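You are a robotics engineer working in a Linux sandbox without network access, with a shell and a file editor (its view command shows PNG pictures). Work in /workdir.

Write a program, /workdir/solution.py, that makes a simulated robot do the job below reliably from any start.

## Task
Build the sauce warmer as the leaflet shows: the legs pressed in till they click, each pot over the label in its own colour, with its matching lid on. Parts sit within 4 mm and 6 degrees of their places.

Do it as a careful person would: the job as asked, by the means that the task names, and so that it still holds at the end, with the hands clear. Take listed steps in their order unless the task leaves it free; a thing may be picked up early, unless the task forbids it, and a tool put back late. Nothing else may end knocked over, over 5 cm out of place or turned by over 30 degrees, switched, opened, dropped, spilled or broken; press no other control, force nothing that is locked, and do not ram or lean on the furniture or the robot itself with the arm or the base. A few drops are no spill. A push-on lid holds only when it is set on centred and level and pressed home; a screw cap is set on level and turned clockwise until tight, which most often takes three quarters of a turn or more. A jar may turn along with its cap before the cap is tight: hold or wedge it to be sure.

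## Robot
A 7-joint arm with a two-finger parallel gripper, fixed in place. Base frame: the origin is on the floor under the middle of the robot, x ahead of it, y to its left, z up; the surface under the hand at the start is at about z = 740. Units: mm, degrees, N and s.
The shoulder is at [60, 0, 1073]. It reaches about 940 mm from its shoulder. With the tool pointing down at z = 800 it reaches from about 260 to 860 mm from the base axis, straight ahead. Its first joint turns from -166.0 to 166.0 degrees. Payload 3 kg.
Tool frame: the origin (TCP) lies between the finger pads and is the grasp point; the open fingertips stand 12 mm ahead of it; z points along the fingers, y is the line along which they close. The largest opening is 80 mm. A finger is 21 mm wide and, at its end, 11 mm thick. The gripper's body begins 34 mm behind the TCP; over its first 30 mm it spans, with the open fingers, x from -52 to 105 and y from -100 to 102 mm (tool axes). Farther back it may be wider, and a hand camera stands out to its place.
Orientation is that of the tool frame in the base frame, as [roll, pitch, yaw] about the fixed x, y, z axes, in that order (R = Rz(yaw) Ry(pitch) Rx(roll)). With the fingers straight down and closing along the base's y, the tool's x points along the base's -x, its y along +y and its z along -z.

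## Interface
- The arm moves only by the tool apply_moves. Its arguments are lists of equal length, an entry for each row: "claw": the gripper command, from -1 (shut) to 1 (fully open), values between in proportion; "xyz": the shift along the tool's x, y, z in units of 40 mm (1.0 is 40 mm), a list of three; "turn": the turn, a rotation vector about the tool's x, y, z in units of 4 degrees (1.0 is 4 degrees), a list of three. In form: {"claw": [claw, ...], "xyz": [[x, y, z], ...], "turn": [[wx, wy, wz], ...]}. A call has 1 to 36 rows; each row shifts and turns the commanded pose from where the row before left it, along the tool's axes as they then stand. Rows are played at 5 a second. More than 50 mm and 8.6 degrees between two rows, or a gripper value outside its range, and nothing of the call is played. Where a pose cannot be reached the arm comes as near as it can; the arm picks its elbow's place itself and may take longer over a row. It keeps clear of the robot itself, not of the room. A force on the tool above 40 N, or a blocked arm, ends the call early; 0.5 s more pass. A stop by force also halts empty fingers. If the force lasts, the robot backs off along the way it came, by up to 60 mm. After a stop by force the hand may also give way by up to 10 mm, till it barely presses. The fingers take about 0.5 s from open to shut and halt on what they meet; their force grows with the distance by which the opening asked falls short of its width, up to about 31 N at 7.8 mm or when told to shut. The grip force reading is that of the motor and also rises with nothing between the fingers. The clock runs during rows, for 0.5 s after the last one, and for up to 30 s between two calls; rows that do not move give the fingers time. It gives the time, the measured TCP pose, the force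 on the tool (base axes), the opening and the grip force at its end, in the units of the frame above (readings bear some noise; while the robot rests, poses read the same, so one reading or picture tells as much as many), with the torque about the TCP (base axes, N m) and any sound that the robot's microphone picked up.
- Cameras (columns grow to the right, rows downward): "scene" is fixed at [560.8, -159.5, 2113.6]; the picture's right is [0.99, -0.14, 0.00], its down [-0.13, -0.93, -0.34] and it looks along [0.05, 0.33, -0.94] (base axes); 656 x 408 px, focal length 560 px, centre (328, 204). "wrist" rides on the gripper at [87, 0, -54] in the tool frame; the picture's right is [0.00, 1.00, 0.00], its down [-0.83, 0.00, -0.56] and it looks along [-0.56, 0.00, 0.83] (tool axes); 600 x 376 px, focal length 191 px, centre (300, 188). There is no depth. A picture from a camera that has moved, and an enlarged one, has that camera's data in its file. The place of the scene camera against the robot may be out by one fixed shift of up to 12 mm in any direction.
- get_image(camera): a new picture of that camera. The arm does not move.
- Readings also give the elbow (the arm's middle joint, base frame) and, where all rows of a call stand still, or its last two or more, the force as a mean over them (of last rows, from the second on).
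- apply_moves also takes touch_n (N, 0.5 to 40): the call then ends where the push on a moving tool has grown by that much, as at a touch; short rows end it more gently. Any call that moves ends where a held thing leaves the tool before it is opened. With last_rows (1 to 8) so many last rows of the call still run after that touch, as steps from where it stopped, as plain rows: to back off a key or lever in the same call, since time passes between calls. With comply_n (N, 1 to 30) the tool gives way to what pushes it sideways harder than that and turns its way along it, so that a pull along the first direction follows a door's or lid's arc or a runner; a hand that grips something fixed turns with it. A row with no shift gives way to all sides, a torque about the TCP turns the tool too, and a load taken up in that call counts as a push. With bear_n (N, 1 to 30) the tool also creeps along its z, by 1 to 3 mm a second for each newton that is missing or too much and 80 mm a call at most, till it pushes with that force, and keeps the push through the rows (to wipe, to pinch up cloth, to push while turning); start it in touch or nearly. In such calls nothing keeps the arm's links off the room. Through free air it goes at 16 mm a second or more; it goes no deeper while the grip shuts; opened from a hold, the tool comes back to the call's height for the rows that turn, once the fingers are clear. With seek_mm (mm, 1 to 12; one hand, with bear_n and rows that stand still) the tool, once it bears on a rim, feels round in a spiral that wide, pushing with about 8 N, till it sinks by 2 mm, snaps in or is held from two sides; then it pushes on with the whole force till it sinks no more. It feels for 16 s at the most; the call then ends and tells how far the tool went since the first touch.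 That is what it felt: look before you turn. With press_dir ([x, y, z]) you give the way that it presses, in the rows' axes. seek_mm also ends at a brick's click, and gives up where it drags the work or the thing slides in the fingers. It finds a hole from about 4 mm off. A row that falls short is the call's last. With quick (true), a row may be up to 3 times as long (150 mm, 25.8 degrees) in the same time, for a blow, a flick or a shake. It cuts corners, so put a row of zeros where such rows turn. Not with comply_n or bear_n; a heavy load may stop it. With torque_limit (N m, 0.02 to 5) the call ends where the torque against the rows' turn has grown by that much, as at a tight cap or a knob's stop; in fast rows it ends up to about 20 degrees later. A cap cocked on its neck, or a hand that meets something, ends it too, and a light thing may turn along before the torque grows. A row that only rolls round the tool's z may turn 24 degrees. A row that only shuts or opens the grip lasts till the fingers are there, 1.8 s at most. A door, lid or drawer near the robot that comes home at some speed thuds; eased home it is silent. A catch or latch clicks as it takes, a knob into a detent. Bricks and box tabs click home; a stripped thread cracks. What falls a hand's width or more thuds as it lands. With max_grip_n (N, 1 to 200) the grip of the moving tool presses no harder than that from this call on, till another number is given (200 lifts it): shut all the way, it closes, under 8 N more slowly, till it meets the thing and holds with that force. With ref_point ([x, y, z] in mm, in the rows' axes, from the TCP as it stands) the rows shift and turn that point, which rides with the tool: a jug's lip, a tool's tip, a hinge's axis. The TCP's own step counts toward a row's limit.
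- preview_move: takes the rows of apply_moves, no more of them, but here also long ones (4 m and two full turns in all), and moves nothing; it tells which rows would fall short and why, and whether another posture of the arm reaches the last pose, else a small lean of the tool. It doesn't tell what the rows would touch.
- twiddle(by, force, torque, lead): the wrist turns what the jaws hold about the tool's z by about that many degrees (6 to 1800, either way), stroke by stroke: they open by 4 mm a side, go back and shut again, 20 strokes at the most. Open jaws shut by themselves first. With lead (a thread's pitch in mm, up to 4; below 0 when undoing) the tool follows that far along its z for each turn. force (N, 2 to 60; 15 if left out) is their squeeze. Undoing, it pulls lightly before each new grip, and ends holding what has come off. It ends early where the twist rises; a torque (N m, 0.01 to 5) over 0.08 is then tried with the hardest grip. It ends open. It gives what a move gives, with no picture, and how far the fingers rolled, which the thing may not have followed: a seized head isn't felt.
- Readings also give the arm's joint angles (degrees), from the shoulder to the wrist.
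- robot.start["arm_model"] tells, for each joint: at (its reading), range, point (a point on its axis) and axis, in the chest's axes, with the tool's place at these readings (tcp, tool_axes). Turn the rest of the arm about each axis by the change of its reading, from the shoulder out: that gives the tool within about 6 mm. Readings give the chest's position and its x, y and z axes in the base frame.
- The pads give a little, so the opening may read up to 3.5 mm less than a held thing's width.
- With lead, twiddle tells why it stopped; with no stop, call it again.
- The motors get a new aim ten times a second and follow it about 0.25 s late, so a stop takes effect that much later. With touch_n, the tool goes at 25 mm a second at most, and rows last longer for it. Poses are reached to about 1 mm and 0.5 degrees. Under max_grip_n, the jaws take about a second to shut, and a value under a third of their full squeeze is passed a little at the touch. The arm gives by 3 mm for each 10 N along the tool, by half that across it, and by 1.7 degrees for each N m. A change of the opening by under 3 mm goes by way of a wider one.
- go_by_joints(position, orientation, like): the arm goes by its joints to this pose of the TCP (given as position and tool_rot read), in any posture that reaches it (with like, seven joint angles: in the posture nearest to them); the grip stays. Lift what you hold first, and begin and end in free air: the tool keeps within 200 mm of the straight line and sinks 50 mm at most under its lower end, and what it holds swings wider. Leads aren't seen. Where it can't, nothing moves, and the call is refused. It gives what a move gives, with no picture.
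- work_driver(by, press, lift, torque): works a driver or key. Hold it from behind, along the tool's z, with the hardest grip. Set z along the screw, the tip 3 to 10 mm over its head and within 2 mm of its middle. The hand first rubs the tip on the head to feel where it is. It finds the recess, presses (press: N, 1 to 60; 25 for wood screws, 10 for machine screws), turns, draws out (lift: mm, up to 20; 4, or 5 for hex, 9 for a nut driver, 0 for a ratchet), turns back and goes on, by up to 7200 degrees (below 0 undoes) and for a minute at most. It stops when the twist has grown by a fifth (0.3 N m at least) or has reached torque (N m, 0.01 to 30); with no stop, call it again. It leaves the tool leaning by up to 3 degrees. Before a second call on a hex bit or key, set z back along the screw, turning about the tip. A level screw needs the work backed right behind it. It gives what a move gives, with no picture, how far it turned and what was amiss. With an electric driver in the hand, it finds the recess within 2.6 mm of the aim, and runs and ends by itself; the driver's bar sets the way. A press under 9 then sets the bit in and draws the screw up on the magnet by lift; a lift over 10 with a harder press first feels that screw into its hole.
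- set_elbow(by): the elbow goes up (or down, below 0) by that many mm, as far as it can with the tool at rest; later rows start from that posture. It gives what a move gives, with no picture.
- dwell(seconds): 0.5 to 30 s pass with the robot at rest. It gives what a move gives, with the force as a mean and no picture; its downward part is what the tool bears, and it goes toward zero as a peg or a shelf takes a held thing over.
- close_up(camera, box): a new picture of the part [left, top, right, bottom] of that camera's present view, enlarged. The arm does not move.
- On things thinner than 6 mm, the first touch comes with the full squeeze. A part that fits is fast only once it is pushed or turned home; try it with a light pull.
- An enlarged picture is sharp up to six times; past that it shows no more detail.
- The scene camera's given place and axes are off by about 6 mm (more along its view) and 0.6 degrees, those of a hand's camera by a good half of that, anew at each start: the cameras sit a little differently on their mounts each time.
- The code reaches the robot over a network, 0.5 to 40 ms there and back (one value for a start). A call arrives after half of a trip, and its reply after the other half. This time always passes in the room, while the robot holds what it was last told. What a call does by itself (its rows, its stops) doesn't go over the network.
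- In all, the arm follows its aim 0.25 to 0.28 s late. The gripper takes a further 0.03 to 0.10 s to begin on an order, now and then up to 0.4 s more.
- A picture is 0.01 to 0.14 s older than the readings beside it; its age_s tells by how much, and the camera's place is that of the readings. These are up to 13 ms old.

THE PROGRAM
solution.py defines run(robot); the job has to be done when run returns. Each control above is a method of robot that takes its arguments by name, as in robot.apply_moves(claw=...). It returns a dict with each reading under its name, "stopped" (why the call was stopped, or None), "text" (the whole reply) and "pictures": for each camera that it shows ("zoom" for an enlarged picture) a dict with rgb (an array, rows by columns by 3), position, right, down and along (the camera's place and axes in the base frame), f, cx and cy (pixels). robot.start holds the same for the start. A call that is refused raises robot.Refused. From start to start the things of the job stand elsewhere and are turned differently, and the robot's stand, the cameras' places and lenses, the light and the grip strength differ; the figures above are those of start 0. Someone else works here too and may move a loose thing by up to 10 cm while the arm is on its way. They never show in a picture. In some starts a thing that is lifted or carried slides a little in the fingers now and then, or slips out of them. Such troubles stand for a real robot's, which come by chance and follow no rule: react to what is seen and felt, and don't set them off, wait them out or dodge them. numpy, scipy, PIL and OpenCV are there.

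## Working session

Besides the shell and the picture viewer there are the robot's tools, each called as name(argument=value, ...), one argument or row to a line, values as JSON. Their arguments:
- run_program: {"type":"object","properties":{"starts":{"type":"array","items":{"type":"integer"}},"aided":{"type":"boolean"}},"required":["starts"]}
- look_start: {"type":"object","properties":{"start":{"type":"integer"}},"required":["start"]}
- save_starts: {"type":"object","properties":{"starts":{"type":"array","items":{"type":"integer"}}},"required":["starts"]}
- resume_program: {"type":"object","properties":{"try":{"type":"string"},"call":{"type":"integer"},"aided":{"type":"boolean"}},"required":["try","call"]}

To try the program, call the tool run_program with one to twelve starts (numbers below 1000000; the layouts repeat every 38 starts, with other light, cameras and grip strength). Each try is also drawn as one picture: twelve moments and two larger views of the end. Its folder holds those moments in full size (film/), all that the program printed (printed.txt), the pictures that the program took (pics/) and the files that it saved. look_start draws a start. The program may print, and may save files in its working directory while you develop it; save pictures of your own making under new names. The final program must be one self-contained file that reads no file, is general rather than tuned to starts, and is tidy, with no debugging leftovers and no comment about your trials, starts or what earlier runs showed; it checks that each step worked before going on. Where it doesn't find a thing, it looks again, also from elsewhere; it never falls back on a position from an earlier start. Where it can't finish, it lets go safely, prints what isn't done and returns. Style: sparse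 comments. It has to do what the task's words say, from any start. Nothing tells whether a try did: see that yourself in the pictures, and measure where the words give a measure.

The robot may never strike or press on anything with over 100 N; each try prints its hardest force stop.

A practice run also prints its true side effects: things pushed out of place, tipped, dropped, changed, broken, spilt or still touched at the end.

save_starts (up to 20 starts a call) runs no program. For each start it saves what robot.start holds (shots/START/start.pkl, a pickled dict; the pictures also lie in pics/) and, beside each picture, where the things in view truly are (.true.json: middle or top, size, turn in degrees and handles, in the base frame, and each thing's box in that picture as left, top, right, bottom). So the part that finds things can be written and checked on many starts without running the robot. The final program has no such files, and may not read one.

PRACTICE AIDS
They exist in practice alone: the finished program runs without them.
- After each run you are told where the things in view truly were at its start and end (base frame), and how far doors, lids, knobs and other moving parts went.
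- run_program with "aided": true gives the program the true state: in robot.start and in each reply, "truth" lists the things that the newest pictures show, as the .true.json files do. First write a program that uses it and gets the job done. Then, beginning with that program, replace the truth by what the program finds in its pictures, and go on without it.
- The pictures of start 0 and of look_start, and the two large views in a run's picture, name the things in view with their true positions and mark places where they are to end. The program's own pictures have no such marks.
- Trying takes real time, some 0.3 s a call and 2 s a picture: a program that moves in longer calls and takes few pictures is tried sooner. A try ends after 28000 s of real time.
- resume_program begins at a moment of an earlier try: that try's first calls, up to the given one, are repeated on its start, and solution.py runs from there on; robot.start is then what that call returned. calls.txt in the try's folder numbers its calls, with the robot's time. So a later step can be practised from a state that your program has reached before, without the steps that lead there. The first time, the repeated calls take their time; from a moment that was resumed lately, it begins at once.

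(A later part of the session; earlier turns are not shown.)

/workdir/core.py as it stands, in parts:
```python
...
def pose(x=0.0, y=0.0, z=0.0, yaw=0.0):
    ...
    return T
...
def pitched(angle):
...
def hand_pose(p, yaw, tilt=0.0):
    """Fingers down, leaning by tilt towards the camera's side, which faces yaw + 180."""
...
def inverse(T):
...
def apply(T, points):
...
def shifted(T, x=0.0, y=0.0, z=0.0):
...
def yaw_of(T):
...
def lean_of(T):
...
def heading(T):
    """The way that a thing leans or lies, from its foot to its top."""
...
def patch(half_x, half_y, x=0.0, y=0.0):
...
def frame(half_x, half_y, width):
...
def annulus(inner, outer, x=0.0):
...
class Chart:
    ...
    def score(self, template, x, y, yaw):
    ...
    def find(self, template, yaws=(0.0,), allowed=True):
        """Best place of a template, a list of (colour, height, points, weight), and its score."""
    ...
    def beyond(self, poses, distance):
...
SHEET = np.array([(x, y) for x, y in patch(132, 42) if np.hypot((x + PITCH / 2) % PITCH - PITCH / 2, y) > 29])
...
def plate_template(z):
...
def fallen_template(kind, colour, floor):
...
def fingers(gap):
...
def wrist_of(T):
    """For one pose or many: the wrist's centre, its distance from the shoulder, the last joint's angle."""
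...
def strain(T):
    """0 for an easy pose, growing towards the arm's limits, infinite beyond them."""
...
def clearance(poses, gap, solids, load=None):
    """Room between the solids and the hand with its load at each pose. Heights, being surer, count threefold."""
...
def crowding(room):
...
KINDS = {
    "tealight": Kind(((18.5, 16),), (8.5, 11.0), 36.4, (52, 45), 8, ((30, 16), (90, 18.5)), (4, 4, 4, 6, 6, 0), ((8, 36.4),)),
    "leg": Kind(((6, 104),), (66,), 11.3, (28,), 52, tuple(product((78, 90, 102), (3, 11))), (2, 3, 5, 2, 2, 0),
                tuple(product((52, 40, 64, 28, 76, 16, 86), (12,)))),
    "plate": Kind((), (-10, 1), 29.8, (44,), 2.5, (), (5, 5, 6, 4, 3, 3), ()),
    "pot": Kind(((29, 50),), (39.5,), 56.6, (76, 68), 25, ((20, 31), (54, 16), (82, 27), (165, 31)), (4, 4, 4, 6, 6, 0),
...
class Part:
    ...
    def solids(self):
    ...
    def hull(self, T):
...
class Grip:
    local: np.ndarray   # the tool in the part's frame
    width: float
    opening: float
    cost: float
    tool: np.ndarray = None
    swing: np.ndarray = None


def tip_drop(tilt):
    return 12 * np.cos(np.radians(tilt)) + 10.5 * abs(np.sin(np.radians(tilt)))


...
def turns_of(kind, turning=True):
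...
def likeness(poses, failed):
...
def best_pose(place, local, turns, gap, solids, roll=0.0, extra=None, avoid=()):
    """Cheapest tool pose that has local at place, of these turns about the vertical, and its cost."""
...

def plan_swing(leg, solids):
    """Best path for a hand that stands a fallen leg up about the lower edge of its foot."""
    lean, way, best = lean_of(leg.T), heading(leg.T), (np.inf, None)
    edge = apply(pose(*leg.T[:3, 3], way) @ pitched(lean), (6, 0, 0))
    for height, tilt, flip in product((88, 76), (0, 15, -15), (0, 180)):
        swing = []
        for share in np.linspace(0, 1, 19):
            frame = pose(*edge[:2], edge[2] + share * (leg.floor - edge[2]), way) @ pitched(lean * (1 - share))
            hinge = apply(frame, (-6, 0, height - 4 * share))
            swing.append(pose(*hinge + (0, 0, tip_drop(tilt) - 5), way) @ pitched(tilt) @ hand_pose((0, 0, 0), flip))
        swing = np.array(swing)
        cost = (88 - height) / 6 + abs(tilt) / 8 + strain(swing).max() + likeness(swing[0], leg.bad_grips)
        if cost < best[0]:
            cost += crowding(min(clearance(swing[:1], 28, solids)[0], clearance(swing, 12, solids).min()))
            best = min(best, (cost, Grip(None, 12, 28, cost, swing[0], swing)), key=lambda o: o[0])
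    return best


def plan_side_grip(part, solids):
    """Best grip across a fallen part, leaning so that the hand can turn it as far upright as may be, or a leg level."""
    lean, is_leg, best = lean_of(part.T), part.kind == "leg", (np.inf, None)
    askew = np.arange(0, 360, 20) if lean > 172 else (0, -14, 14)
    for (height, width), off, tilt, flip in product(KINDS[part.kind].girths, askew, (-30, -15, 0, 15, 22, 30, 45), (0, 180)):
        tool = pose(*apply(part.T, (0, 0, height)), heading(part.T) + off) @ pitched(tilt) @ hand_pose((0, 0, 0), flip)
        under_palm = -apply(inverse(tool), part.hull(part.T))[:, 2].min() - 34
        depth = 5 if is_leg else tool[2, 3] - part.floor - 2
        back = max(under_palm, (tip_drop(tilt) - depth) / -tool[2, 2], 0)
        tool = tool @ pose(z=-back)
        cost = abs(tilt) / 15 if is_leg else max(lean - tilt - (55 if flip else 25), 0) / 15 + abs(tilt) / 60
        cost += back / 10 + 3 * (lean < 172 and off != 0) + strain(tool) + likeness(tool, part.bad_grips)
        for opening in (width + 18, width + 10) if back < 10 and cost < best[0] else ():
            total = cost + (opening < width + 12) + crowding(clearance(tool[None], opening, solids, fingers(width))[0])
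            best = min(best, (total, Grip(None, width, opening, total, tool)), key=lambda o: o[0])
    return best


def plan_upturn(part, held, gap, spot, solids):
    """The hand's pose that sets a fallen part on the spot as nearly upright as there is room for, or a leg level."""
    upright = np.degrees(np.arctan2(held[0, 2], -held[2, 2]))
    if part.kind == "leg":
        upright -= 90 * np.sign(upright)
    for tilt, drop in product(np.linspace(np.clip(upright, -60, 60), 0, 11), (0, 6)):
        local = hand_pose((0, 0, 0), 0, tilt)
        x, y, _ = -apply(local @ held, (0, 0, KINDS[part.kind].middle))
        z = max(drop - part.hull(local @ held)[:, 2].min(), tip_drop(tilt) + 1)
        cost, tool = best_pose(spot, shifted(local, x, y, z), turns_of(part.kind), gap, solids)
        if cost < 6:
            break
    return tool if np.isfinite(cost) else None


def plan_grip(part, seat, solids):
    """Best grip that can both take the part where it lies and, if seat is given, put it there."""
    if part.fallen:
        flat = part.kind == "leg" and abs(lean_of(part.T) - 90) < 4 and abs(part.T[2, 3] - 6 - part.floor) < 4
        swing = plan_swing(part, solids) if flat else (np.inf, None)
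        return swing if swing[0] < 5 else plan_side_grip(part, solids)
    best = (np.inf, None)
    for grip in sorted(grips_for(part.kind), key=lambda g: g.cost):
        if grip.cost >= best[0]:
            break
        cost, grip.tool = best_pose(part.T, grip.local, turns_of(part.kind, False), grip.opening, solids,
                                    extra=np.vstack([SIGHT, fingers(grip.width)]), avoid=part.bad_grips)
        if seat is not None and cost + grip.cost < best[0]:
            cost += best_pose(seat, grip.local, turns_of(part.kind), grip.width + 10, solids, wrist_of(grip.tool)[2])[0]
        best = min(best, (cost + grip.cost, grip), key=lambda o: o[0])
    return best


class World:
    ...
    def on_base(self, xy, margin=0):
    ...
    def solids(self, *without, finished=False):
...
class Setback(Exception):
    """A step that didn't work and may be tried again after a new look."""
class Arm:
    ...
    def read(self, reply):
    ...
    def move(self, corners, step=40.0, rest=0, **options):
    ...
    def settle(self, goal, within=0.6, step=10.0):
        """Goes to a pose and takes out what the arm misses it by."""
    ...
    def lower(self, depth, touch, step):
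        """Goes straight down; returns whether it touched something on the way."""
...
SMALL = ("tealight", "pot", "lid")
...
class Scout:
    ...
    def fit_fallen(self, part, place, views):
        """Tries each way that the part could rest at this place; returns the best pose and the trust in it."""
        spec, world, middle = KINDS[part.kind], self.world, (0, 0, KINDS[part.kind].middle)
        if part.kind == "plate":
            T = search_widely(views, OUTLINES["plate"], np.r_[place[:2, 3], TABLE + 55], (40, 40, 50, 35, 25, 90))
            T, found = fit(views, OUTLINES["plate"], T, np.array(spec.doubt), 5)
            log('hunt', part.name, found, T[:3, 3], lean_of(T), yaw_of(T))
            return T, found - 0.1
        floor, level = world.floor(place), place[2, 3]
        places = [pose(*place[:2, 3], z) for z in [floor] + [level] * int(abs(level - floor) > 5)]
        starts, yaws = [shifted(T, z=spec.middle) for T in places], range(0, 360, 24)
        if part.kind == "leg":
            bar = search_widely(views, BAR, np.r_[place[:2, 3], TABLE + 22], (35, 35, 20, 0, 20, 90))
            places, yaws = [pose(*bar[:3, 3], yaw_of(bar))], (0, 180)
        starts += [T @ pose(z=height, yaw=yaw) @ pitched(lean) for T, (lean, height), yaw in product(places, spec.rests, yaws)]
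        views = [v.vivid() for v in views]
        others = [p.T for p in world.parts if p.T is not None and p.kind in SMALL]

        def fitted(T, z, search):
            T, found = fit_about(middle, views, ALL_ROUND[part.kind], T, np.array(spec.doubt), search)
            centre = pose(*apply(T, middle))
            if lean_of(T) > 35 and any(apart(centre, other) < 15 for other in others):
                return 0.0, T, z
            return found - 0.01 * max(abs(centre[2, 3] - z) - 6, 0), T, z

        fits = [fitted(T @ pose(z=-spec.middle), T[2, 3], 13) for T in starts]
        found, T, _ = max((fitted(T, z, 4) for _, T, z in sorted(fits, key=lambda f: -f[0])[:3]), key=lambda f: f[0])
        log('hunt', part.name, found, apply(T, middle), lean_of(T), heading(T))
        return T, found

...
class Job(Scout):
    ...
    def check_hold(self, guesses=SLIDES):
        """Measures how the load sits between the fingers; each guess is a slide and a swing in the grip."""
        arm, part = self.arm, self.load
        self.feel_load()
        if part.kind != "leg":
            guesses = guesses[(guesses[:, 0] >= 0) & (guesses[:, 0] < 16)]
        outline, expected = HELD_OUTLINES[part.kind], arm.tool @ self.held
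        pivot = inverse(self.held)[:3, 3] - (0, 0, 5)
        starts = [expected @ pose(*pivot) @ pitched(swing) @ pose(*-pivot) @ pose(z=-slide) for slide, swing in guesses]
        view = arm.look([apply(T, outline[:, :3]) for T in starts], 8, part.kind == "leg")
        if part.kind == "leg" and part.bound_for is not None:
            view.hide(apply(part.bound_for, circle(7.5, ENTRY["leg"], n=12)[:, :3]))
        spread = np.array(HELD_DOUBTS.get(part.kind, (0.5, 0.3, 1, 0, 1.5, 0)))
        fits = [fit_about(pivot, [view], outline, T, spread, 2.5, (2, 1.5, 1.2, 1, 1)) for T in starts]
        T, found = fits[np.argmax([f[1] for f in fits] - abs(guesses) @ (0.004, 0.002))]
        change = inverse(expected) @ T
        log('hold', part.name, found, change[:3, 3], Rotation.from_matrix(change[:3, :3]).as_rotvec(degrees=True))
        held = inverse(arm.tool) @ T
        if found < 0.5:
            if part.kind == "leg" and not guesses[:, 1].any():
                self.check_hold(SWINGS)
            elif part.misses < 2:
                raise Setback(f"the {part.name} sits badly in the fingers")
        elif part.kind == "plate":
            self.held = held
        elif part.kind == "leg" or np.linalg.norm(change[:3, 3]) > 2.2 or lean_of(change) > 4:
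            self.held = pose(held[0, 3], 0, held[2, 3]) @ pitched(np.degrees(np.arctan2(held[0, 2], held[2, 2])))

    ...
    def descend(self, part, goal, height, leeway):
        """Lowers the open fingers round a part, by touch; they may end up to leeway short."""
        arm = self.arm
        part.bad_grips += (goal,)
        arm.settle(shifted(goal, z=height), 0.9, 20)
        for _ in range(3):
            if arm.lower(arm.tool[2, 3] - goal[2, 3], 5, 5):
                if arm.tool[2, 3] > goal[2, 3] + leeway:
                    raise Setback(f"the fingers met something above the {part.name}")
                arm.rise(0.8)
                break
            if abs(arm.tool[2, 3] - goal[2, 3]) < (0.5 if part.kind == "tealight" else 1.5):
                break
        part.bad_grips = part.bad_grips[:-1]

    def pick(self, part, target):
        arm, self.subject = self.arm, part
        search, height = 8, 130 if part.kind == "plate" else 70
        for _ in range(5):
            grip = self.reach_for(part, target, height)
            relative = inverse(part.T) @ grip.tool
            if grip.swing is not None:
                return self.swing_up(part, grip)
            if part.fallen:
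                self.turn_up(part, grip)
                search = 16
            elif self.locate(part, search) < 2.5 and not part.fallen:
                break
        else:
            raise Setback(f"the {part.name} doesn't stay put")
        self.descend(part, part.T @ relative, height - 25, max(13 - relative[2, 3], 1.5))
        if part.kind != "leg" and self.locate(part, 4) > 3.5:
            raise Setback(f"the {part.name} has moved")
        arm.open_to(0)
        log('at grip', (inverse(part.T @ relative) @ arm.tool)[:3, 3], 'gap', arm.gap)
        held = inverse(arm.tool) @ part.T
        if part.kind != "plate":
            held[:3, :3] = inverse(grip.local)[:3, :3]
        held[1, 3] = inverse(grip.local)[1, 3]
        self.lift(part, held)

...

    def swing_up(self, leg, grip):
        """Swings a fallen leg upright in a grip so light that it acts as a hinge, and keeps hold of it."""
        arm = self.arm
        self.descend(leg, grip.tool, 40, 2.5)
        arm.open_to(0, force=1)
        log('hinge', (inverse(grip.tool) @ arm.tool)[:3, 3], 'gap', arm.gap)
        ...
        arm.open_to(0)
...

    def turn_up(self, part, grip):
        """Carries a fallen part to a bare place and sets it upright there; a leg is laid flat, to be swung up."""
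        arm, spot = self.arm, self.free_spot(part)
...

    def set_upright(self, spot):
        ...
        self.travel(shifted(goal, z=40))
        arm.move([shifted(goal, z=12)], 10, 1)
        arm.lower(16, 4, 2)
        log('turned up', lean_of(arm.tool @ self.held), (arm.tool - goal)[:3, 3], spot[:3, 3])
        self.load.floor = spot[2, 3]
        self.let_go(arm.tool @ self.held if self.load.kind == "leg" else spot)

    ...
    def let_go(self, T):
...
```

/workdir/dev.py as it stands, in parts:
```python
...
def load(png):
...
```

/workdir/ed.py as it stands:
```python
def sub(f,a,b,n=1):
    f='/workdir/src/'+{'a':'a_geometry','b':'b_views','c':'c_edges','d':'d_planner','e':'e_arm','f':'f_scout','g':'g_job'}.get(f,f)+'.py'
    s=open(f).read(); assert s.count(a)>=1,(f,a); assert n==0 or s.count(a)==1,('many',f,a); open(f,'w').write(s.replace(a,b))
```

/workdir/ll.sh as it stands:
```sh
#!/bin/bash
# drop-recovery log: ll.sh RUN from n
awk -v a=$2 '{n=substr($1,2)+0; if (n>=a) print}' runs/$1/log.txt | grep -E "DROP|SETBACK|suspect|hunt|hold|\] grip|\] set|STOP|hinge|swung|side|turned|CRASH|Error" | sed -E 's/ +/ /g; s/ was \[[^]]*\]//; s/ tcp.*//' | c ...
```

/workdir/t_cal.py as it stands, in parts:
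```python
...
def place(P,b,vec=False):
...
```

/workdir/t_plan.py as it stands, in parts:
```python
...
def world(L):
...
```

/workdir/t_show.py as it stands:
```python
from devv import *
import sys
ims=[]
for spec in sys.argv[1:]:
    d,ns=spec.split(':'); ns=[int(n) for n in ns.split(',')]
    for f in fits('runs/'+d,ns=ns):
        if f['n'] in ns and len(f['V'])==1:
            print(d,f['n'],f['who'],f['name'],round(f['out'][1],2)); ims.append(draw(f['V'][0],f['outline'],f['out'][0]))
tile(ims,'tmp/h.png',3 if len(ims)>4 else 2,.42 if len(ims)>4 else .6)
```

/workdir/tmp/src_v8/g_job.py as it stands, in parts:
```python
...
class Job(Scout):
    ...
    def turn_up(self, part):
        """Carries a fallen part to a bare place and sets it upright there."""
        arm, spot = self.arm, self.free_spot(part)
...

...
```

```bash
cd /workdir && python3 - <<'E'
from ed import sub
import re
s=open('src/d_planner.py').read()
a=s.index('def plan_swing('); b=s.index('def plan_side_grip(')
s=s[:a]+s[b:]
a=s.index('def plan_side_grip('); b=s.index('def plan_grip(')
s=s[:a]+'''def plan_side_grip(part, solids):
    """Best grip across a fallen part, leaning so that the hand can turn the part as far upright as may be."""
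    lean, is_leg, best = lean_of(part.T), part.kind == "leg", (np.inf, None)
    askew = (0,) if is_leg else np.arange(0, 360, 20) if lean > 172 else (0, -14, 14)
    for (height, width), off, tilt, flip in product(KINDS[part.kind].girths, askew, SIDE_TILTS, (0, 180)):
        tool = pose(*apply(part.T, (0, 0, height)), heading(part.T) + off) @ pitched(tilt) @ hand_pose((0, 0, 0), flip)
        if is_leg:
            tool = shifted(tool @ pose(10.5 * np.sign(tool[2, 0].round(3)), 0, -12), z=-5)
            cost = 0 if height > 70 and lean - tilt < (70 if flip else 55) else 3 + abs(tilt) / 15
            back = 0 if apply(inverse(tool), part.hull(part.T))[:, 2].min() > -34 else np.inf
        else:
            under_palm = -apply(inverse(tool), part.hull(part.T))[:, 2].min() - 34
            back = max(under_palm, (part.floor + 2 + tip_drop(tilt) - tool[2, 3]) / -tool[2, 2], 0)
            tool = tool @ pose(z=-back)
            cost = max(lean - tilt - (55 if flip else 25), 0) / 15 + 3 * (lean < 172 and off != 0)
        cost += abs(tilt) / 60 + back / 10 + strain(tool) + likeness(tool, part.bad_grips)
        for opening in (width + 18, width + 10) if back < 10 and cost < best[0] else ():
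            total = cost + (opening < width + 12) + crowding(clearance(tool[None], opening, solids, fingers(width))[0])
            best = min(best, (total, Grip(None, width, opening, total, tool)), key=lambda o: o[0])
    return best


def plan_upturn(part, held, gap, spot, solids):
    """The hand's pose that sets a fallen part on the spot as nearly upright as there is room for."""
    upright = np.degrees(np.arctan2(held[0, 2], -held[2, 2]))
    for tilt, drop in product(np.linspace(np.clip(upright, -60, 60), 0, 11), (0, 6)):
        local = hand_pose((0, 0, 0), 0, tilt)
        x, y, _ = -apply(local @ held, (0, 0, KINDS[part.kind].middle))
        z = max(drop - part.hull(local @ held)[:, 2].min(), tip_drop(tilt) + 1)
        cost, tool = best_pose(spot, shifted(local, x, y, z), turns_of(part.kind), gap, solids)
        if cost < 6:
            break
    return tool if np.isfinite(cost) else None


def plan_leg_upturn(held, gap, spot, solids):
    """The hand's pose that stands a leg on the spot, or else lays it there ready for a better grip."""
    cost, tool = best_pose(spot, inverse(held), turns_of("leg"), gap, solids)
    if cost < 6 and lean_of(held) > 108:
        return tool
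    options = []
    for yaw in range(0, 360, 30):
        T = spot @ pose(z=6, yaw=yaw) @ pitched(90) @ pose(z=-52)
        cost, tool = best_pose(T, inverse(held), (0,), gap, solids)
        options.append((cost + plan_side_grip(Part("leg", "", T), solids)[0], tool))
    cost, tool = min(options, key=lambda o: o[0])
    return tool if np.isfinite(cost) else None


'''+s[b:]
open('src/d_planner.py','w').write(s)
sub('d','''        flat = part.kind == "leg" and abs(lean_of(part.T) - 90) < 4 and abs(part.T[2, 3] - 6 - part.floor) < 4
        swing = plan_swing(part, solids) if flat else (np.inf, None)
        return swing if swing[0] < 5 else plan_side_grip(part, solids)
''','''        return plan_side_grip(part, solids)
''')
sub('d','''    swing: np.ndarray = None
''','')
sub('d','''def tip_drop(tilt):''','''SIDE_TILTS = (-30, -15, 0, 15, 22, 30, 37, 45)


def tip_drop(tilt):''')
sub('d','product((52, 40, 64, 28, 76, 16, 86), (12,))','product((52, 40, 64, 28, 80, 16, 6), (12,))')
s=open('src/g_job.py').read()
a=s.index('    def swing_up('); b=s.index('    def turn_up(')
open('src/g_job.py','w').write(s[:a]+s[b:])
sub('g','''            if grip.swing is not None:
                return self.swing_up(part, grip)
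''','')
sub('g','''sets it upright there; a leg is laid flat, to be swung up."""''','''sets it upright there."""''')
sub('g','''        arm = self.arm
        goal = plan_upturn(self.load, self.held, self.grip.width + 14, spot, self.world.solids(self.load))
        if goal is None:
            raise Setback(f"there is no room to set the {self.load.name} down")
''','''        arm, part = self.arm, self.load
        setting = self.held, self.grip.width + 14, spot, self.world.solids(part)
        goal = plan_leg_upturn(*setting) if part.kind == "leg" else plan_upturn(part, *setting)
        if goal is None:
            raise Setback(f"there is no room to set the {part.name} down")
''')
sub('g','''        arm.move([shifted(goal, z=12)], 10, 1)
        arm.lower(16, 4, 2)''','''        arm.settle(shifted(goal, z=12), 2)
        arm.lower(16, 4, 2)''')
sub('g','''        self.load.floor = spot[2, 3]
        self.let_go(arm.tool @ self.held if self.load.kind == "leg" else spot)''','''        T, part.bound_for = arm.tool @ self.held, spot
        self.let_go(T if part.kind == "leg" and lean_of(T) > 35 else spot)''')
sub('f','''            places, yaws = [pose(*bar[:3, 3], yaw_of(bar))], (0, 180)''','''            places, yaws = [pose(*bar[:3, 3], yaw_of(bar)), pose(*place[:2, 3], floor + 3, yaw_of(place))], (0, 180)''')
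E
grep -n "SWINGS" src/*.py; python3 build.py; cat > t_stand.py <<'E'
from core import *
import time
np.set_printoptions(suppress=True,precision=1,linewidth=200)
S=np.zeros((0,8))
for R in (330,400,500,600,700,800):
    row=[]
    for h in range(0,360,45):
        T=pose(60+R,0,746,h)@pitched(90)@pose(z=-52); leg=Part('leg','',T)
        c,g=plan_side_grip(leg,S)
        if g is None: row.append('none'); continue
        held=inverse(g.tool)@T
        t=plan_leg_upturn(held,26,pose(560,0,740),S)
        row.append('%.1f/%+.0f>%s'%(c,np.degrees(np.arcsin(g.tool[2,0])),'-' if t is None else 'L%.0f'%heading(t@held) if lean_of(t@held)>35 else 'S%+.0f@%.0f'%(np.degrees(np.arcsin(t[2,0])),wrist_of(t)[2])))
    print(R,*row)
print(held, apply(g.tool,(10.5,0,12)),apply(g.tool,(-10.5,0,12)))
E
time python3 t_stand.py
```

```text
src/g_job.py:12:SWINGS = grid(range(-4, 25, 4), range(-30, 31, 5))
src/g_job.py:50:                self.check_hold(SWINGS)
src/g_job.py:209:                self.hover(world.seat(kind, k) @ turn, entry + HOVER, SWINGS if kind == "leg" and n % 5 == 3 else SLIDES)
330 0.6/+37>S-53@-115 0.6/+37>S-53@-115 1.1/+37>S-53@-115 3.0/-0>L0 3.0/-0>L-90 3.0/-0>L-90 1.0/-22>S+68@0 0.5/-22>S+68@0
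400 0.6/+37>S-53@-115 0.6/+37>S-53@-115 0.9/+37>S-53@-115 3.0/-0>L0 3.0/-0>L-90 3.0/-0>L-90 0.7/-22>S+68@0 0.5/-22>S+68@0
500 0.6/+37>S-53@-115 0.6/+37>S-53@-115 0.7/+37>S-53@-115 2.1/-22>S+68@0 3.0/-0>L-90 2.1/-22>S+68@0 0.5/-22>S+68@0 0.5/-22>S+68@0
600 0.6/+37>S-53@-115 0.6/+37>S-53@-115 0.6/+37>S-53@-115 1.0/-22>S+68@0 0.5/-22>S+68@0 1.0/-22>S+68@0 0.5/-22>S+68@0 0.5/-22>S+68@0
700 3.0/-0>L0 3.0/-0>L-0 0.6/+37>S-53@-115 0.5/-22>S+68@0 0.5/-22>S+68@0 0.5/-22>S+68@0 0.5/-22>S+68@0 1.2/-22>S+68@0
800 3.0/-0>L0 3.0/-0>L-0 none 0.5/-22>S+68@0 0.5/-22>S+68@0 0.5/-22>S+68@0 none 3.0/-0>L0
[[-0. -0. -1.  6.]
 [ 0.  1.  0. -0.]
 [ 1. -0. -0.  7.]
 [ 0.  0.  0.  1.]] [820.  40. 741.] [834.9  25.1 741. ]
real	0m13.325s
user	0m13.235s
sys	0m0.144s
```

```bash
cd /workdir && ./ll.sh 044_start178 163 14; cat t_fall4.py | head -30
```

```text
[163 227s] DROP leg 2 of 10 [589.27 137.02 872.5 ]
[163 227s] SETBACK dropped on purpose
[180 249s] suspect leg 0.48 [739.15 -58.48] 762.00
[187 262s] hunt leg 0.23 [752.9 -52.57 740.32] 106.16 -93.04
[187 262s] suspect leg 0.48 [738.96 -58.65] 762.00
[195 279s] hunt leg 0.20 [752.87 -51.24 740.82] 110.82 -92.07
[195 279s] suspect leg 0.48 [738.96 -58.65] 762.00
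[202 295s] hunt leg 0.23 [753.4 -46.53 741.16] 109.80 -92.24
[208 310s] hunt leg 0.52 [551.91 47.84 769.24] 76.01 -12.37
[208 310s] suspect leg 0.48 [738.96 -58.65] 762.00
[216 327s] hunt leg 0.22 [750.29 -50.91 755.31] 100.29 -91.52
[216 327s] suspect leg 0.48 [738.96 -58.65] 762.00
[223 343s] hunt leg 0.22 [747.12 -53.27 742.98] 79.35 -88.70
[223 343s] suspect leg 0.48 [738.96 -58.65] 762.00
from t_fall import *
def chroma(v,k):
    v=copy(v); L=np.log(v.raw*v.eye.gain+8); m=L.mean(-1,keepdims=True)
    v.raw=((100+k[0]*(L-m)+k[1]*(m-4.5))/v.eye.gain).astype(np.float32); return v
O=np.vstack([flanks(6,3,89,24),flanks(3.9,93,98,12),flanks(2.3,100.7,101.3,2),rim(5.6,0,-1,16),rim(5.8,91.6,1,16)])
items=[]
for name,D,w in data(*sys.argv[1:]):
    hulls=[p.hull(p.T) for p in w.parts if p.T is not None]
    for v,e in zip(D['second'],D['first']): v.compare(e)
    ch=Chart([v.without(hulls) for v in D['second']],w.base[:2,3],660,3)
    for i in D['items']:
        p=i['part']; c=np.array(i['truth']['centre'])
        if p.kind!='leg': continue
        T,sc=max((ch.find(fallen_template(p.kind,p.colour,z),np.arange(0,180,8),~ch.beyond([pose(*c)],50)) for z in (TABLE+2,BASE_TOP)),key=lambda r:r[1])
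        items.append((T,w.floor(T),i,c))
for k in (None,(300,40),(300,15)):
  print(k)
  for T,floor,i,c in items:
    V=[chroma(v,k) for v in i['views']] if k else i['views']; out=[]
    for yaw in (0,180):
        R=[fit_about((0,0,52),V,O,pose(*T[:2,3],floor+6+50*abs(np.sin(np.radians(t))),yaw_of(T)+yaw)@pitched(90+t)@pose(z=-52),np.array([.7,3,5,2,1,0]),14) for t in (0,-5,5,-10,10)]
        out.append(max(R,key=lambda r:r[1]))
    out.sort(key=lambda r:-r[1])
    print('  ',i['truth']['tilt'],[f'{f:.2f} {lean_of(T):.0f} {apply(T,(0,0,52))-c}' for T,f in out])
```

```bash
cd /workdir && python3 - <<'E'
from ed import sub
sub('b','''        start = np.array(best[1:])
        result = minimize(lambda v: -self.score(template, *v), start, method="Nelder-Mead", options={
            "initial_simplex": np.vstack([start, start + np.diag([self.cell, self.cell, 2.0])]),
            "xatol": 0.2, "fatol": 1e-3, "maxfev": 120})
''','''        start, step = np.array(best[1:]), np.array([self.cell, self.cell, 2.0])
        options = {"initial_simplex": np.vstack([start, start + np.diag(step)]), "xatol": 0.2, "fatol": 1e-3, "maxfev": 120}
        result = minimize(lambda v: -self.score(template, *v), start, method="Nelder-Mead", options=options,
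                          bounds=np.column_stack([start - 4 * step, start + 4 * step]))
''')
sub('b','''def fallen_template(kind, colour, floor):
    if kind == "leg":
        sides = np.vstack([patch(46, 3, y=y) for y in (-16, 16)])
        return [("new", floor + 7, patch(46, 3), 1.0), ("new", floor + 7, sides, -0.7)]
    if kind == "plate":
        return plate_template(floor + 12) + [("new", floor + 12, SHEET, 0.5), ("new", floor + 12, frame(145, 55, 10), -0.2)]
    z, r = {"tealight": (floor + 14, 13), "pot": (floor + 30, 22), "lid": (floor + 12, 18)}[kind]
    return [(c, z, points, weight) for c in ("new", colour or "pale")
            for points, weight in ((annulus(0, r), 0.5), (annulus(r + 16, r + 22), -0.3))]
''','''def stray_templates(kind, colour, floor):
    """Templates for a part that has fallen, each with the turns to try it at."""
    turns = np.arange(0, 180, 8)
    if kind == "leg":
        sides = np.vstack([patch(46, 3, y=y) for y in (-16, 16)])
        standing = [("new", floor + z, points, weight) for z in (20, 50, 80)
                    for points, weight in ((annulus(0, 4), 0.4), (annulus(14, 20), -0.3))]
        return [([("new", floor + 7, patch(46, 3), 1.0), ("new", floor + 7, sides, -0.7)], turns), (standing, (0.0,))]
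    if kind == "plate":
        new = [("new", floor + 12, SHEET, 0.5), ("new", floor + 12, frame(145, 55, 10), -0.2)]
        return [(plate_template(floor + 12) + new, turns)]
    z, r = {"tealight": (floor + 14, 13), "pot": (floor + 30, 22), "lid": (floor + 12, 18)}[kind]
    rings = (annulus(0, r), 0.5), (annulus(r + 16, r + 22), -0.3)
    return [([(c, z, points, weight) for c in ("new", colour or "pale") for points, weight in rings], (0.0,))]
''')
sub('f','''        yaws = (0.0,) if part.kind in SMALL else np.arange(0, 180, 8)
        for _ in range(3):
            finds = [(*chart.find(fallen_template(part.kind, part.colour, z), yaws,
                                  chart.beyond(places, 55) & (chart is beside or world.on_base(chart.xy, 20))), z)
                     for chart, z in levels]
''','''        radius = 55 if part.kind in SMALL else 75
        for _ in range(3):
            finds = [(*chart.find(template, yaws, chart.beyond(places, radius) & (chart is beside or world.on_base(chart.xy, 20))), z)
                     for chart, z in levels for template, yaws in stray_templates(part.kind, part.colour, z)]
''')
E
python3 build.py devlog.py x_slip.py; python3 -c "import scipy;print(scipy.__version__)"
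```

```text
1.16.1
```

run_program(
  starts=[175,176,178,179,181,183],
  aided=true,
)

```text
start 175: the program ran to its end; ended at 493 s after 328 calls; force stops 0; side effects: none; picture: runs/045_start175/film.png
truly, at the start (base frame, mm): slate base middle [446.0, 474.0, 751.0], turned -41.0 degrees; warmer plate middle [209.0, 718.0, 758.0], turned 45.0 degrees; tealight middle [601.0, 63.0, 748.0], turned -42.0 degrees; red sauce pot middle [586.0, 535.0, 765.0], turned 39.0 degrees; red pot lid middle [742.0, 325.0, 759.0], turned 135.0 degrees; tealight middle [282.0, 394.0, 748.0], turned 76.0 degrees; black sauce pot middle [822.0, 391.0, 765.0], turned 150.0 degrees; black pot lid middle [402.0, 328.0, 755.0], turned 32.0 degrees; tealight middle [656.0, 355.0, 752.0], turned -164.0 degrees; pink sauce pot middle [561.0, 182.0, 769.0], turned -151.0 degrees; pink pot lid middle [808.0, 290.0, 759.0], turned 49.0 degrees; warmer leg middle [223.0, 576.0, 800.0], turned 135.0 degrees; warmer leg middle [265.0, 619.0, 800.0], turned 135.0 degrees; warmer leg middle [308.0, 661.0, 800.0], turned 135.0 degrees; warmer leg middle [350.0, 704.0, 800.0], turned 135.0 degrees; green leg tray middle [233.0, 693.0, 753.0], turned -45.0 degrees
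truly, at the end (base frame, mm): slate base middle [446.0, 474.0, 751.0], turned -41.0 degrees; warmer plate middle [209.0, 718.0, 758.0], turned 45.0 degrees; tealight middle [513.0, 426.0, 764.0], turned -8.0 degrees; red sauce pot middle [586.0, 535.0, 765.0], turned 39.0 degrees; red pot lid middle [742.0, 325.0, 759.0], turned 135.0 degrees; tealight middle [388.0, 534.0, 764.0], turned 76.0 degrees; black sauce pot middle [822.0, 391.0, 765.0], turned 150.0 degrees; tealight middle [451.0, 480.0, 764.0], turned -139.0 degrees; pink sauce pot middle [644.0, 192.0, 769.0], turned -151.0 degrees; pink pot lid middle [808.0, 290.0, 759.0], turned 49.0 degrees; warmer leg middle [335.0, 535.0, 800.0], turned 125.0 degrees; warmer leg middle [380.0, 587.0, 800.0], turned 124.0 degrees; warmer leg middle [523.0, 373.0, 800.0], turned 91.0 degrees; warmer leg middle [568.0, 425.0, 800.0], turned 112.0 degrees; green pot tray middle [679.0, 247.0, 747.0], turned -45.0 degrees; warmer leaflet middle [673.0, 704.0, 873.0], turned -44.0 degrees
Done.

start 176: the program ran to its end; ended at 284 s after 210 calls; force stops 0; side effects: none; picture: runs/045_start176/film.png
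truly, at the start (base frame, mm): slate base middle [528.0, 409.0, 751.0], turned -46.0 degrees; warmer plate middle [260.0, 648.0, 758.0], turned 49.0 degrees; tealight middle [655.0, 466.0, 748.0], turned -161.0 degrees; red sauce pot middle [653.0, 148.0, 769.0], turned -168.0 degrees; red pot lid middle [882.0, 189.0, 759.0], turned -115.0 degrees; tealight middle [725.0, 57.0, 752.0], turned -2.0 degrees; black sauce pot middle [872.0, 345.0, 765.0], turned -56.0 degrees; black pot lid middle [422.0, 293.0, 755.0], turned -53.0 degrees; tealight middle [522.0, 219.0, 748.0], turned 180.0 degrees; pink sauce pot middle [831.0, 44.0, 765.0], turned -42.0 degrees; pink pot lid middle [702.0, 224.0, 759.0], turned 41.0 degrees; warmer leg middle [284.0, 508.0, 800.0], turned 139.0 degrees; warmer leg middle [324.0, 553.0, 800.0], turned 139.0 degrees; warmer leg middle [363.0, 599.0, 800.0], turned 139.0 degrees; warmer leg middle [402.0, 644.0, 800.0], turned 139.0 degrees; green pot tray middle [750.0, 177.0, 747.0], turned -45.0 degrees
truly, at the end (base frame, mm): slate base middle [528.0, 409.0, 751.0], turned -46.0 degrees; warmer plate middle [261.0, 648.0, 758.0], turned 49.0 degrees; tealight middle [533.0, 414.0, 764.0], turned -158.0 degrees; red sauce pot middle [653.0, 148.0, 769.0], turned -168.0 degrees; red pot lid middle [882.0, 189.0, 759.0], turned -115.0 degrees; tealight middle [591.0, 355.0, 764.0], turned 27.0 degrees; tealight middle [478.0, 475.0, 764.0], turned -156.0 degrees; pink sauce pot middle [831.0, 44.0, 765.0], turned -42.0 degrees; pink pot lid middle [702.0, 224.0, 759.0], turned 41.0 degrees; warmer leg middle [424.0, 482.0, 800.0], turned 122.0 degrees; warmer leg middle [473.0, 529.0, 800.0], turned 128.0 degrees; warmer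 leg middle [595.0, 302.0, 800.0], turned 103.0 degrees; warmer leg middle [644.0, 349.0, 800.0], turned 102.0 degrees; green pot tray middle [750.0, 177.0, 747.0], turned -45.0 degrees; warmer leaflet middle [721.0, 630.0, 873.0], turned -40.0 degrees
Done.

start 178: the program ran to its end; ended at 862 s after 477 calls; force stops 0; side effects: none; picture: runs/045_start178/film.png
truly, at the start (base frame, mm): slate base middle [610.0, -15.0, 751.0], turned 170.0 degrees; warmer plate middle [609.0, 306.0, 758.0], turned 3.0 degrees; tealight middle [755.0, -176.0, 748.0], turned -76.0 degrees; red sauce pot middle [443.0, -177.0, 765.0], turned 13.0 degrees; red pot lid middle [645.0, -529.0, 755.0], turned 8.0 degrees; tealight middle [511.0, -312.0, 752.0], turned 170.0 degrees; black sauce pot middle [818.0, -418.0, 765.0], turned 157.0 degrees; black pot lid middle [522.0, -415.0, 759.0], turned -60.0 degrees; tealight middle [666.0, -304.0, 752.0], turned -123.0 degrees; pink sauce pot middle [571.0, -160.0, 765.0], turned -29.0 degrees; pink pot lid middle [608.0, -424.0, 759.0], turned -141.0 degrees; warmer leg middle [525.0, 192.0, 800.0], turned 93.0 degrees; warmer leg middle [585.0, 195.0, 800.0], turned 93.0 degrees; warmer leg middle [645.0, 198.0, 800.0], turned 93.0 degrees; warmer leg middle [705.0, 202.0, 800.0], turned 93.0 degrees; green pot tray middle [605.0, -355.0, 747.0], turned -90.0 degrees
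truly, at the end (base frame, mm): slate base middle [610.0, -15.0, 751.0], turned 170.0 degrees; warmer plate middle [609.0, 306.0, 758.0], turned 3.0 degrees; tealight middle [529.0, -8.0, 764.0], turned -62.0 degrees; red sauce pot middle [443.0, -177.0, 765.0], turned 13.0 degrees; red pot lid middle [645.0, -529.0, 755.0], turned 8.0 degrees; tealight middle [690.0, -38.0, 764.0], turned -160.0 degrees; black sauce pot middle [818.0, -418.0, 765.0], turned 157.0 degrees; black pot lid middle [522.0, -415.0, 759.0], turned -60.0 degrees; tealight middle [609.0, -23.0, 764.0], turned -98.0 degrees; pink sauce pot middle [571.0, -160.0, 765.0], turned -29.0 degrees; pink pot lid middle [608.0, -424.0, 759.0], turned -141.0 degrees; warmer leg middle [737.0, -12.0, 800.0], turned 69.0 degrees; warmer leg middle [500.0, -25.0, 814.0], turned 90.0 degrees; warmer leg middle [725.0, -79.0, 800.0], turned 74.0 degrees; warmer leg middle [493.0, 32.0, 800.0], turned 165.0 degrees; green leg tray middle [611.0, 271.0, 753.0], turned -87.0 degrees
gave up ('leg', 3)
Not done: leg 4

start 179: the program ran to its end; ended at 772 s after 448 calls; force stops 0; side effects: none; picture: runs/045_start179/film.png
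truly, at the start (base frame, mm): slate base middle [477.0, 327.0, 751.0], turned -47.0 degrees; warmer plate middle [196.0, 584.0, 758.0], turned 49.0 degrees; tealight middle [403.0, 233.0, 748.0], turned 142.0 degrees; red sauce pot middle [829.0, 265.0, 765.0], turned 42.0 degrees; red pot lid middle [712.0, 190.0, 759.0], turned -8.0 degrees; tealight middle [526.0, 462.0, 748.0], turned 152.0 degrees; black sauce pot middle [805.0, 100.0, 769.0], turned 125.0 degrees; black pot lid middle [573.0, 127.0, 759.0], turned 41.0 degrees; tealight middle [596.0, 402.0, 748.0], turned 106.0 degrees; pink sauce pot middle [667.0, -111.0, 765.0], turned -103.0 degrees; pink pot lid middle [713.0, 45.0, 759.0], turned 119.0 degrees; warmer leg middle [220.0, 444.0, 800.0], turned 139.0 degrees; warmer leg middle [260.0, 489.0, 800.0], turned 139.0 degrees; warmer leg middle [299.0, 534.0, 800.0], turned 139.0 degrees; warmer leg middle [338.0, 580.0, 800.0], turned 139.0 degrees; green pot tray middle [679.0, 106.0, 747.0], turned -45.0 degrees
truly, at the end (base frame, mm): slate base middle [477.0, 327.0, 751.0], turned -47.0 degrees; warmer plate middle [196.0, 584.0, 758.0], turned 49.0 degrees; tealight middle [427.0, 392.0, 764.0], turned 156.0 degrees; red sauce pot middle [829.0, 265.0, 765.0], turned 42.0 degrees; red pot lid middle [712.0, 190.0, 759.0], turned -8.0 degrees; tealight middle [483.0, 333.0, 764.0], turned 145.0 degrees; black sauce pot middle [805.0, 100.0, 769.0], turned 125.0 degrees; black pot lid middle [573.0, 127.0, 759.0], turned 41.0 degrees; tealight middle [538.0, 272.0, 764.0], turned 96.0 degrees; pink sauce pot middle [667.0, -111.0, 765.0], turned -103.0 degrees; pink pot lid middle [713.0, 45.0, 759.0], turned 119.0 degrees; warmer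 leg middle [374.0, 400.0, 800.0], turned 119.0 degrees; warmer leg middle [424.0, 447.0, 800.0], turned 123.0 degrees; warmer leg middle [543.0, 219.0, 800.0], turned 98.0 degrees; warmer leg middle [479.0, 513.0, 746.0], turned 72.0 degrees; green leg tray middle [222.0, 561.0, 753.0], turned -41.0 degrees
gave up ('leg', 3)
Not done: leg 4

start 181: the program ran to its end; ended at 852 s after 503 calls; force stops 1, the hardest at 40 N; side effects: none; picture: runs/045_start181/film.png
truly, at the start (base frame, mm): slate base middle [359.0, 536.0, 751.0], turned 45.0 degrees; warmer plate middle [127.0, 728.0, 758.0], turned 48.0 degrees; tealight middle [736.0, 425.0, 748.0], turned 109.0 degrees; red sauce pot middle [760.0, 176.0, 765.0], turned 158.0 degrees; red pot lid middle [487.0, 200.0, 759.0], turned -50.0 degrees; tealight middle [670.0, 228.0, 752.0], turned 161.0 degrees; black sauce pot middle [733.0, 298.0, 769.0], turned -118.0 degrees; black pot lid middle [544.0, 522.0, 755.0], turned -85.0 degrees; tealight middle [669.0, 96.0, 748.0], turned -170.0 degrees; pink sauce pot middle [396.0, 384.0, 765.0], turned -48.0 degrees; pink pot lid middle [406.0, 278.0, 755.0], turned 103.0 degrees; warmer leg middle [148.0, 588.0, 800.0], turned 138.0 degrees; warmer leg middle [188.0, 632.0, 800.0], turned 138.0 degrees; warmer leg middle [228.0, 677.0, 800.0], turned 138.0 degrees; warmer leg middle [268.0, 721.0, 800.0], turned 138.0 degrees; green leg tray middle [153.0, 705.0, 753.0], turned -42.0 degrees
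truly, at the end (base frame, mm): slate base middle [359.0, 536.0, 751.0], turned 45.0 degrees; warmer plate middle [127.0, 728.0, 758.0], turned 48.0 degrees; tealight middle [412.0, 599.0, 764.0], turned 138.0 degrees; red sauce pot middle [760.0, 176.0, 765.0], turned 158.0 degrees; red pot lid middle [487.0, 200.0, 759.0], turned -50.0 degrees; tealight middle [294.0, 485.0, 764.0], turned -155.0 degrees; black sauce pot middle [733.0, 298.0, 769.0], turned -118.0 degrees; black pot lid middle [544.0, 522.0, 755.0], turned -85.0 degrees; tealight middle [352.0, 543.0, 764.0], turned -115.0 degrees; pink sauce pot middle [396.0, 384.0, 765.0], turned -48.0 degrees; pink pot lid middle [406.0, 278.0, 755.0], turned 103.0 degrees; warmer leg middle [288.0, 431.0, 800.0], turned 110.0 degrees; warmer leg middle [240.0, 479.0, 800.0], turned -18.0 degrees; warmer leg middle [465.0, 605.0, 800.0], turned 120.0 degrees; warmer leg middle [446.0, 713.0, 746.0], turned -131.0 degrees; warmer leaflet middle [616.0, 692.0, 873.0], turned -45.0 degrees
gave up ('leg', 3)
Not done: leg 4

start 183: the program ran to its end; ended at 619 s after 337 calls; force stops 0; side effects: none; picture: runs/045_start183/film.png
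truly, at the start (base frame, mm): slate base middle [452.0, 488.0, 751.0], turned 123.0 degrees; warmer plate middle [197.0, 738.0, 758.0], turned 40.0 degrees; tealight middle [629.0, 190.0, 752.0], turned 39.0 degrees; red sauce pot middle [842.0, 383.0, 765.0], turned 40.0 degrees; red pot lid middle [742.0, 325.0, 759.0], turned 135.0 degrees; tealight middle [590.0, 268.0, 752.0], turned 111.0 degrees; black sauce pot middle [773.0, 226.0, 769.0], turned -179.0 degrees; black pot lid middle [388.0, 344.0, 755.0], turned -97.0 degrees; tealight middle [436.0, 267.0, 748.0], turned -10.0 degrees; pink sauce pot middle [699.0, 39.0, 765.0], turned -128.0 degrees; pink pot lid middle [672.0, 255.0, 759.0], turned 135.0 degrees; warmer leg middle [199.0, 596.0, 800.0], turned 130.0 degrees; warmer leg middle [245.0, 634.0, 800.0], turned 130.0 degrees; warmer leg middle [291.0, 673.0, 800.0], turned 130.0 degrees; warmer leg middle [337.0, 711.0, 800.0], turned 130.0 degrees; green pot tray middle [679.0, 247.0, 747.0], turned -45.0 degrees
truly, at the end (base frame, mm): slate base middle [452.0, 488.0, 751.0], turned 123.0 degrees; warmer plate middle [197.0, 738.0, 758.0], turned 40.0 degrees; tealight middle [445.0, 482.0, 764.0], turned 72.0 degrees; red sauce pot middle [842.0, 383.0, 765.0], turned 40.0 degrees; red pot lid middle [742.0, 325.0, 759.0], turned 135.0 degrees; tealight middle [399.0, 552.0, 764.0], turned 144.0 degrees; black sauce pot middle [773.0, 226.0, 769.0], turned -179.0 degrees; black pot lid middle [388.0, 344.0, 755.0], turned -97.0 degrees; tealight middle [490.0, 414.0, 764.0], turned -2.0 degrees; pink sauce pot middle [699.0, 39.0, 765.0], turned -128.0 degrees; pink pot lid middle [672.0, 255.0, 759.0], turned 135.0 degrees;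 warmer leg middle [245.0, 634.0, 800.0], turned 130.0 degrees; warmer leg middle [291.0, 673.0, 800.0], turned 130.0 degrees; warmer leg middle [337.0, 711.0, 800.0], turned 130.0 degrees; green leg tray middle [220.0, 711.0, 753.0], turned -50.0 degrees
gave up ('leg', 0)
Not done: leg 1, leg 2, leg 3, leg 4
```

```bash
cd /workdir && python3 t_drop.py 045 | cut -c1-230; grep -h "turned up" runs/045*/log.txt | sed -E 's/ +/ /g' | cut -c1-80
```

```text
045_start175
   leg 4 of 15 [428.28 579.32 870.9 ] [139 -> [469, 581, 746]/90 [270, 425, 746]/90 [289, 403, 792]/0 [] 
   leg 2 of 10 [352.68 434.71 875.91] [198 -> [355, 466, 768]/63 [289, 400, 746]/90 [286, 380, 792]/0 ["the leg isn't where it"] 
045_start176
045_start178
   leg 8 of 11 [494.69 34.55 872.1 ] [135 -> [481, 18, 768]/90 [497, 482, 792]/0 [] 
   leg 10 of 11 [480.36 -34.9 881.3 ] [201 -> [500, -25, 814]/0 ["the leg isn't where it", "the leg isn't where it", "the leg isn't where it", "the leg isn't where it"] GIVEUP
045_start179
   leg 1 of 8 [272.44 430.11 872.7 ] [102 -> [249, 437, 796]/1 [248, 437, 796]/0 [] 
   leg 3 of 16 [444.63 516.99 871.6 ] [209 -> [421, 533, 792]/1 [421, 534, 792]/0 [438, 528, 790]/22 ["the leg isn't held any", "the leg isn't where it", 'there is no room to gr', "the leg isn't where it"] GIVEUP
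045_start181
   leg 5 of 8 [240.3 480.73 871.8 ] [119 -> [254, 478, 768]/90 [308, 320, 746]/90 [309, 297, 746]/90 ["the leg doesn't stay p"] 
   leg 2 of 11 [450.69 470.9 875.76] [252 -> [432, 487, 761]/72 [428, 492, 762]/71 [498, 420, 792]/0 ["the leg isn't held any"] 
   leg 5 of 8 [417.9 654.07 872.6 ] [361 -> [428, 688, 748]/92 [446, 713, 746]/90 ['there is no room to gr', 'there is no room to gr', 'there is no room to gr', 'there is no room to gr'] GIVEUP
045_start183
   leg 5 of 16 [344.05 509.51 872.5 ] [95 -> [308, 392, 746]/90 [116, 257, 74]/156 [-100, 196, 52]/90 ["the leg isn't where it", "the leg isn't where it", "the leg isn't where it", "the leg isn't where it"] GIVEUP
[175 247s] turned up 90.37 [ 1.22 0.43 -0.13] [268.47 422.86 740. ]
[187 268s] turned up 0.17 [0.11 0.26 0.32] [289.47 401.86 740. ]
[233 348s] turned up 89.84 [ 0.21 -0.64 2.57] [289.47 401.86 740. ]
[245 369s] turned up 0.17 [-0.09 -0.07 0.16] [289.47 380.86 740. ]
[170 246s] turned up 0.38 [-0.64 1.19 0.03] [497.03 481.14 740. ]
[153 228s] turned up 89.96 [ 0.54 0.8 -0.38] [307.79 317.96 740. ]
[163 252s] turned up 89.96 [ 0.74 0.21 -0.65] [307.79 296.96 740. ]
[173 272s] turned up 89.96 [ 0.45 -0.95 -0.64] [307.79 317.96 740. ]
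[183 291s] turned up 89.96 [ 0.2 0.89 -0.63] [307.79 317.96 740. ]
[193 310s] turned up 90.06 [-0.1 0.39 -0.33] [307.79 317.96 740. ]
[227 374s] turned up 89.73 [ 0.07 -0.45 -0.29] [496.79 422.96 740. ]
[239 398s] turned up 0.20 [-0.22 0.36 -0.86] [496.79 422.96 740. ]
[316 524s] turned up 0.20 [ 0.09 -0.7 0.86] [496.79 422.96 740. ]
```

```bash
cd /workdir && ./ll.sh 045_start178 201 12; echo; ./ll.sh 045_start179 209 400 | grep -v suspect | head -24; echo;  ./ll.sh 045_start181 252 14 | grep -v suspect; echo; ./ll.sh 045_start175 198 24 | grep -v suspect | tail -12
```

```text
[201 293s] DROP leg 10 of 11 [480.36 -34.9 881.3 ]
[201 293s] SETBACK dropped on purpose
[220 318s] suspect leg 0.67 [494.95 -12.93] 762.00
[227 332s] hunt leg 0.31 [498.78 -12.33 763.43] 93.36 99.01
[227 332s] suspect leg 0.49 [739.12 -58.01] 762.00
[234 350s] hunt leg 0.36 [745.31 -50.84 763.17] 81.48 80.44
[234 350s] suspect leg 0.36 [586.8 195.74] 742.00
[241 367s] hunt leg 0.43 [555.37 148.67 742.49] 91.45 1.52
[248 386s] hunt leg 0.37 [507.44 -63.49 747.6 ] 81.17 -12.79
[257 407s] suspect leg 0.28 [709.57 204.73] 742.00
[264 422s] hunt leg 0.32 [507.64 -66.61 759.97] 92.74 -9.66
[264 422s] grip leg 0.19 tilt -0.00 [531.92 0.77] 28

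[209 284s] DROP leg 3 of 16 [444.63 516.99 871.6 ]
[209 284s] SETBACK dropped on purpose
[232 319s] hunt leg 0.39 [375.76 361.85 756.17] 85.05 -39.04
[238 337s] hunt leg 0.26 [466.44 438.73 766.43] 83.16 136.15
[244 353s] hunt leg 0.67 [421.26 534.11 792.45] 0.16 -93.59
[252 372s] hunt black lid 0.79 [573.11 127.68 759.09] 1.06 -49.80
[252 372s] grip leg 0.03 tilt -0.14 [558.31 0.89] 28
[260 389s] SETBACK the leg isn't held any more
[261 390s] STOP stopped in row 1: the held thing left the tool; the commanded pose is now the measured one
[284 424s] hunt leg 0.48 [480.47 514.09 743.81] 88.21 -18.58
[292 441s] hunt leg 0.35 [247.72 408.38 745.7 ] 87.43 -132.26
[299 460s] hunt leg 0.34 [606.47 195.57 748.05] 97.38 -135.72
[305 476s] hunt leg 0.32 [629.7 220.25 734.37] 85.59 -134.62
[311 492s] hunt black lid 0.72 [573.47 127.71 758.14] 1.18 -12.84
[328 528s] hunt leg 0.31 [646.29 235.27 745.71] 94.30 45.34
[328 528s] grip leg 0.03 tilt -0.00 [499.94 1.56] 28
[331 539s] SETBACK the leg isn't where it was
[357 575s] hunt leg 0.50 [480.54 513.85 744.45] 88.03 -18.87
[364 592s] hunt leg 0.46 [395.26 339.73 769.57] 80.98 -47.63
[370 608s] hunt leg 0.26 [465.23 439.96 766.41] 83.14 136.16
[378 626s] hunt leg 0.30 [630.33 219.28 746.55] 94.89 45.41
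[378 626s] SETBACK there is no room to grip the leg
[402 667s] hunt leg 0.46 [480.76 514.21 743.66] 87.65 -18.61
[402 667s] hunt leg 0.00 [1054.7 745.85 792. ] 0.00 0.00

[252 416s] DROP leg 2 of 11 [450.69 470.9 875.76]
[252 416s] SETBACK dropped on purpose
[277 453s] hunt leg 0.71 [431.31 488.63 760.83] 71.72 139.70
[277 453s] grip leg 0.85 tilt 22.00 [547.23 -75.35] 30
[281 466s] side grip [ 0.66 -1.23 0.35] gap 10.70
[282 467s] SETBACK the leg isn't held any more
[283 468s] STOP stopped in row 1: the held thing left the tool; the commanded pose is now the measured one
[306 503s] hunt leg 0.73 [428.11 493.31 762.06] 70.04 140.33
[306 503s] grip leg 0.43 tilt 22.00 [548.39 -75.59] 30
[312 516s] side grip [ 0.66 0.43 -0.62] gap 10.70
[316 524s] turned up 0.20 [ 0.09 -0.7 0.86] [496.79 422.96 740. ]
[318 528s] grip leg 0.05 tilt -0.00 [522.22 -0.92] 28

[245 369s] turned up 0.17 [-0.09 -0.07 0.16] [289.47 380.86 740. ]
[247 372s] grip leg 0.01 tilt -0.00 [359.87 -1.07] 28
[250 378s] SETBACK the leg isn't where it was
[277 415s] hunt leg 0.41 [335.8 490.13 756.17] 87.61 -42.44
[286 435s] hunt leg 0.81 [286.04 379.57 792.17] 0.10 -117.30
[286 435s] grip leg 0.01 tilt -0.10 [356.61 -0.78] 28
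[298 456s] hold leg 0.92 [-0.1 -0.18 -0.13] [-0.03 0.08 -0. ]
[303 462s] set leg True [-0.04 -0.21 0.34] True
[306 465s] grip leg 0.03 tilt -0.00 [674.78 -2.31] 28
[318 483s] hold leg 0.82 [ -0.84 -0.05 -22.23] [0.02 0.65 0. ]
[320 484s] hold leg 0.74 [ 1.16 -0.67 -0. ] [-0.51 -0.69 0. ]
[325 490s] set leg True [-0.09 -0.43 0.45] True
```

```bash
cd /workdir && grep -h -A6 "turned up 0" runs/045*/log.txt | grep "pin leg" | sed -E 's/ +/ /g' | cut -c1-100; python3 t_show.py 045_start175:250,190
```

```text
[192 276s] pin leg 0.89 [288.48 402.68 740. ] [-1. 0.81] -0.00
[250 378s] pin leg 0.31 [288.24 381.86 740. ] [-1.24 0.99] -0.17
[175 254s] pin leg 0.75 [496.5 481.96 740. ] [-0.53 0.82] -0.01
[243 405s] pin leg 0.84 [500.77 422.53 740. ] [ 3.98 -0.43] 0.00
[246 407s] pin leg 0.87 [500.77 422.58 740. ] [0. 0.05] -0.00
[321 533s] pin leg 0.82 [498.33 421.34 740. ] [ 1.54 -1.61] -0.00
045_start175 250 pin_down leg 0.3
045_start175 250 pin_down leg 0.31
```

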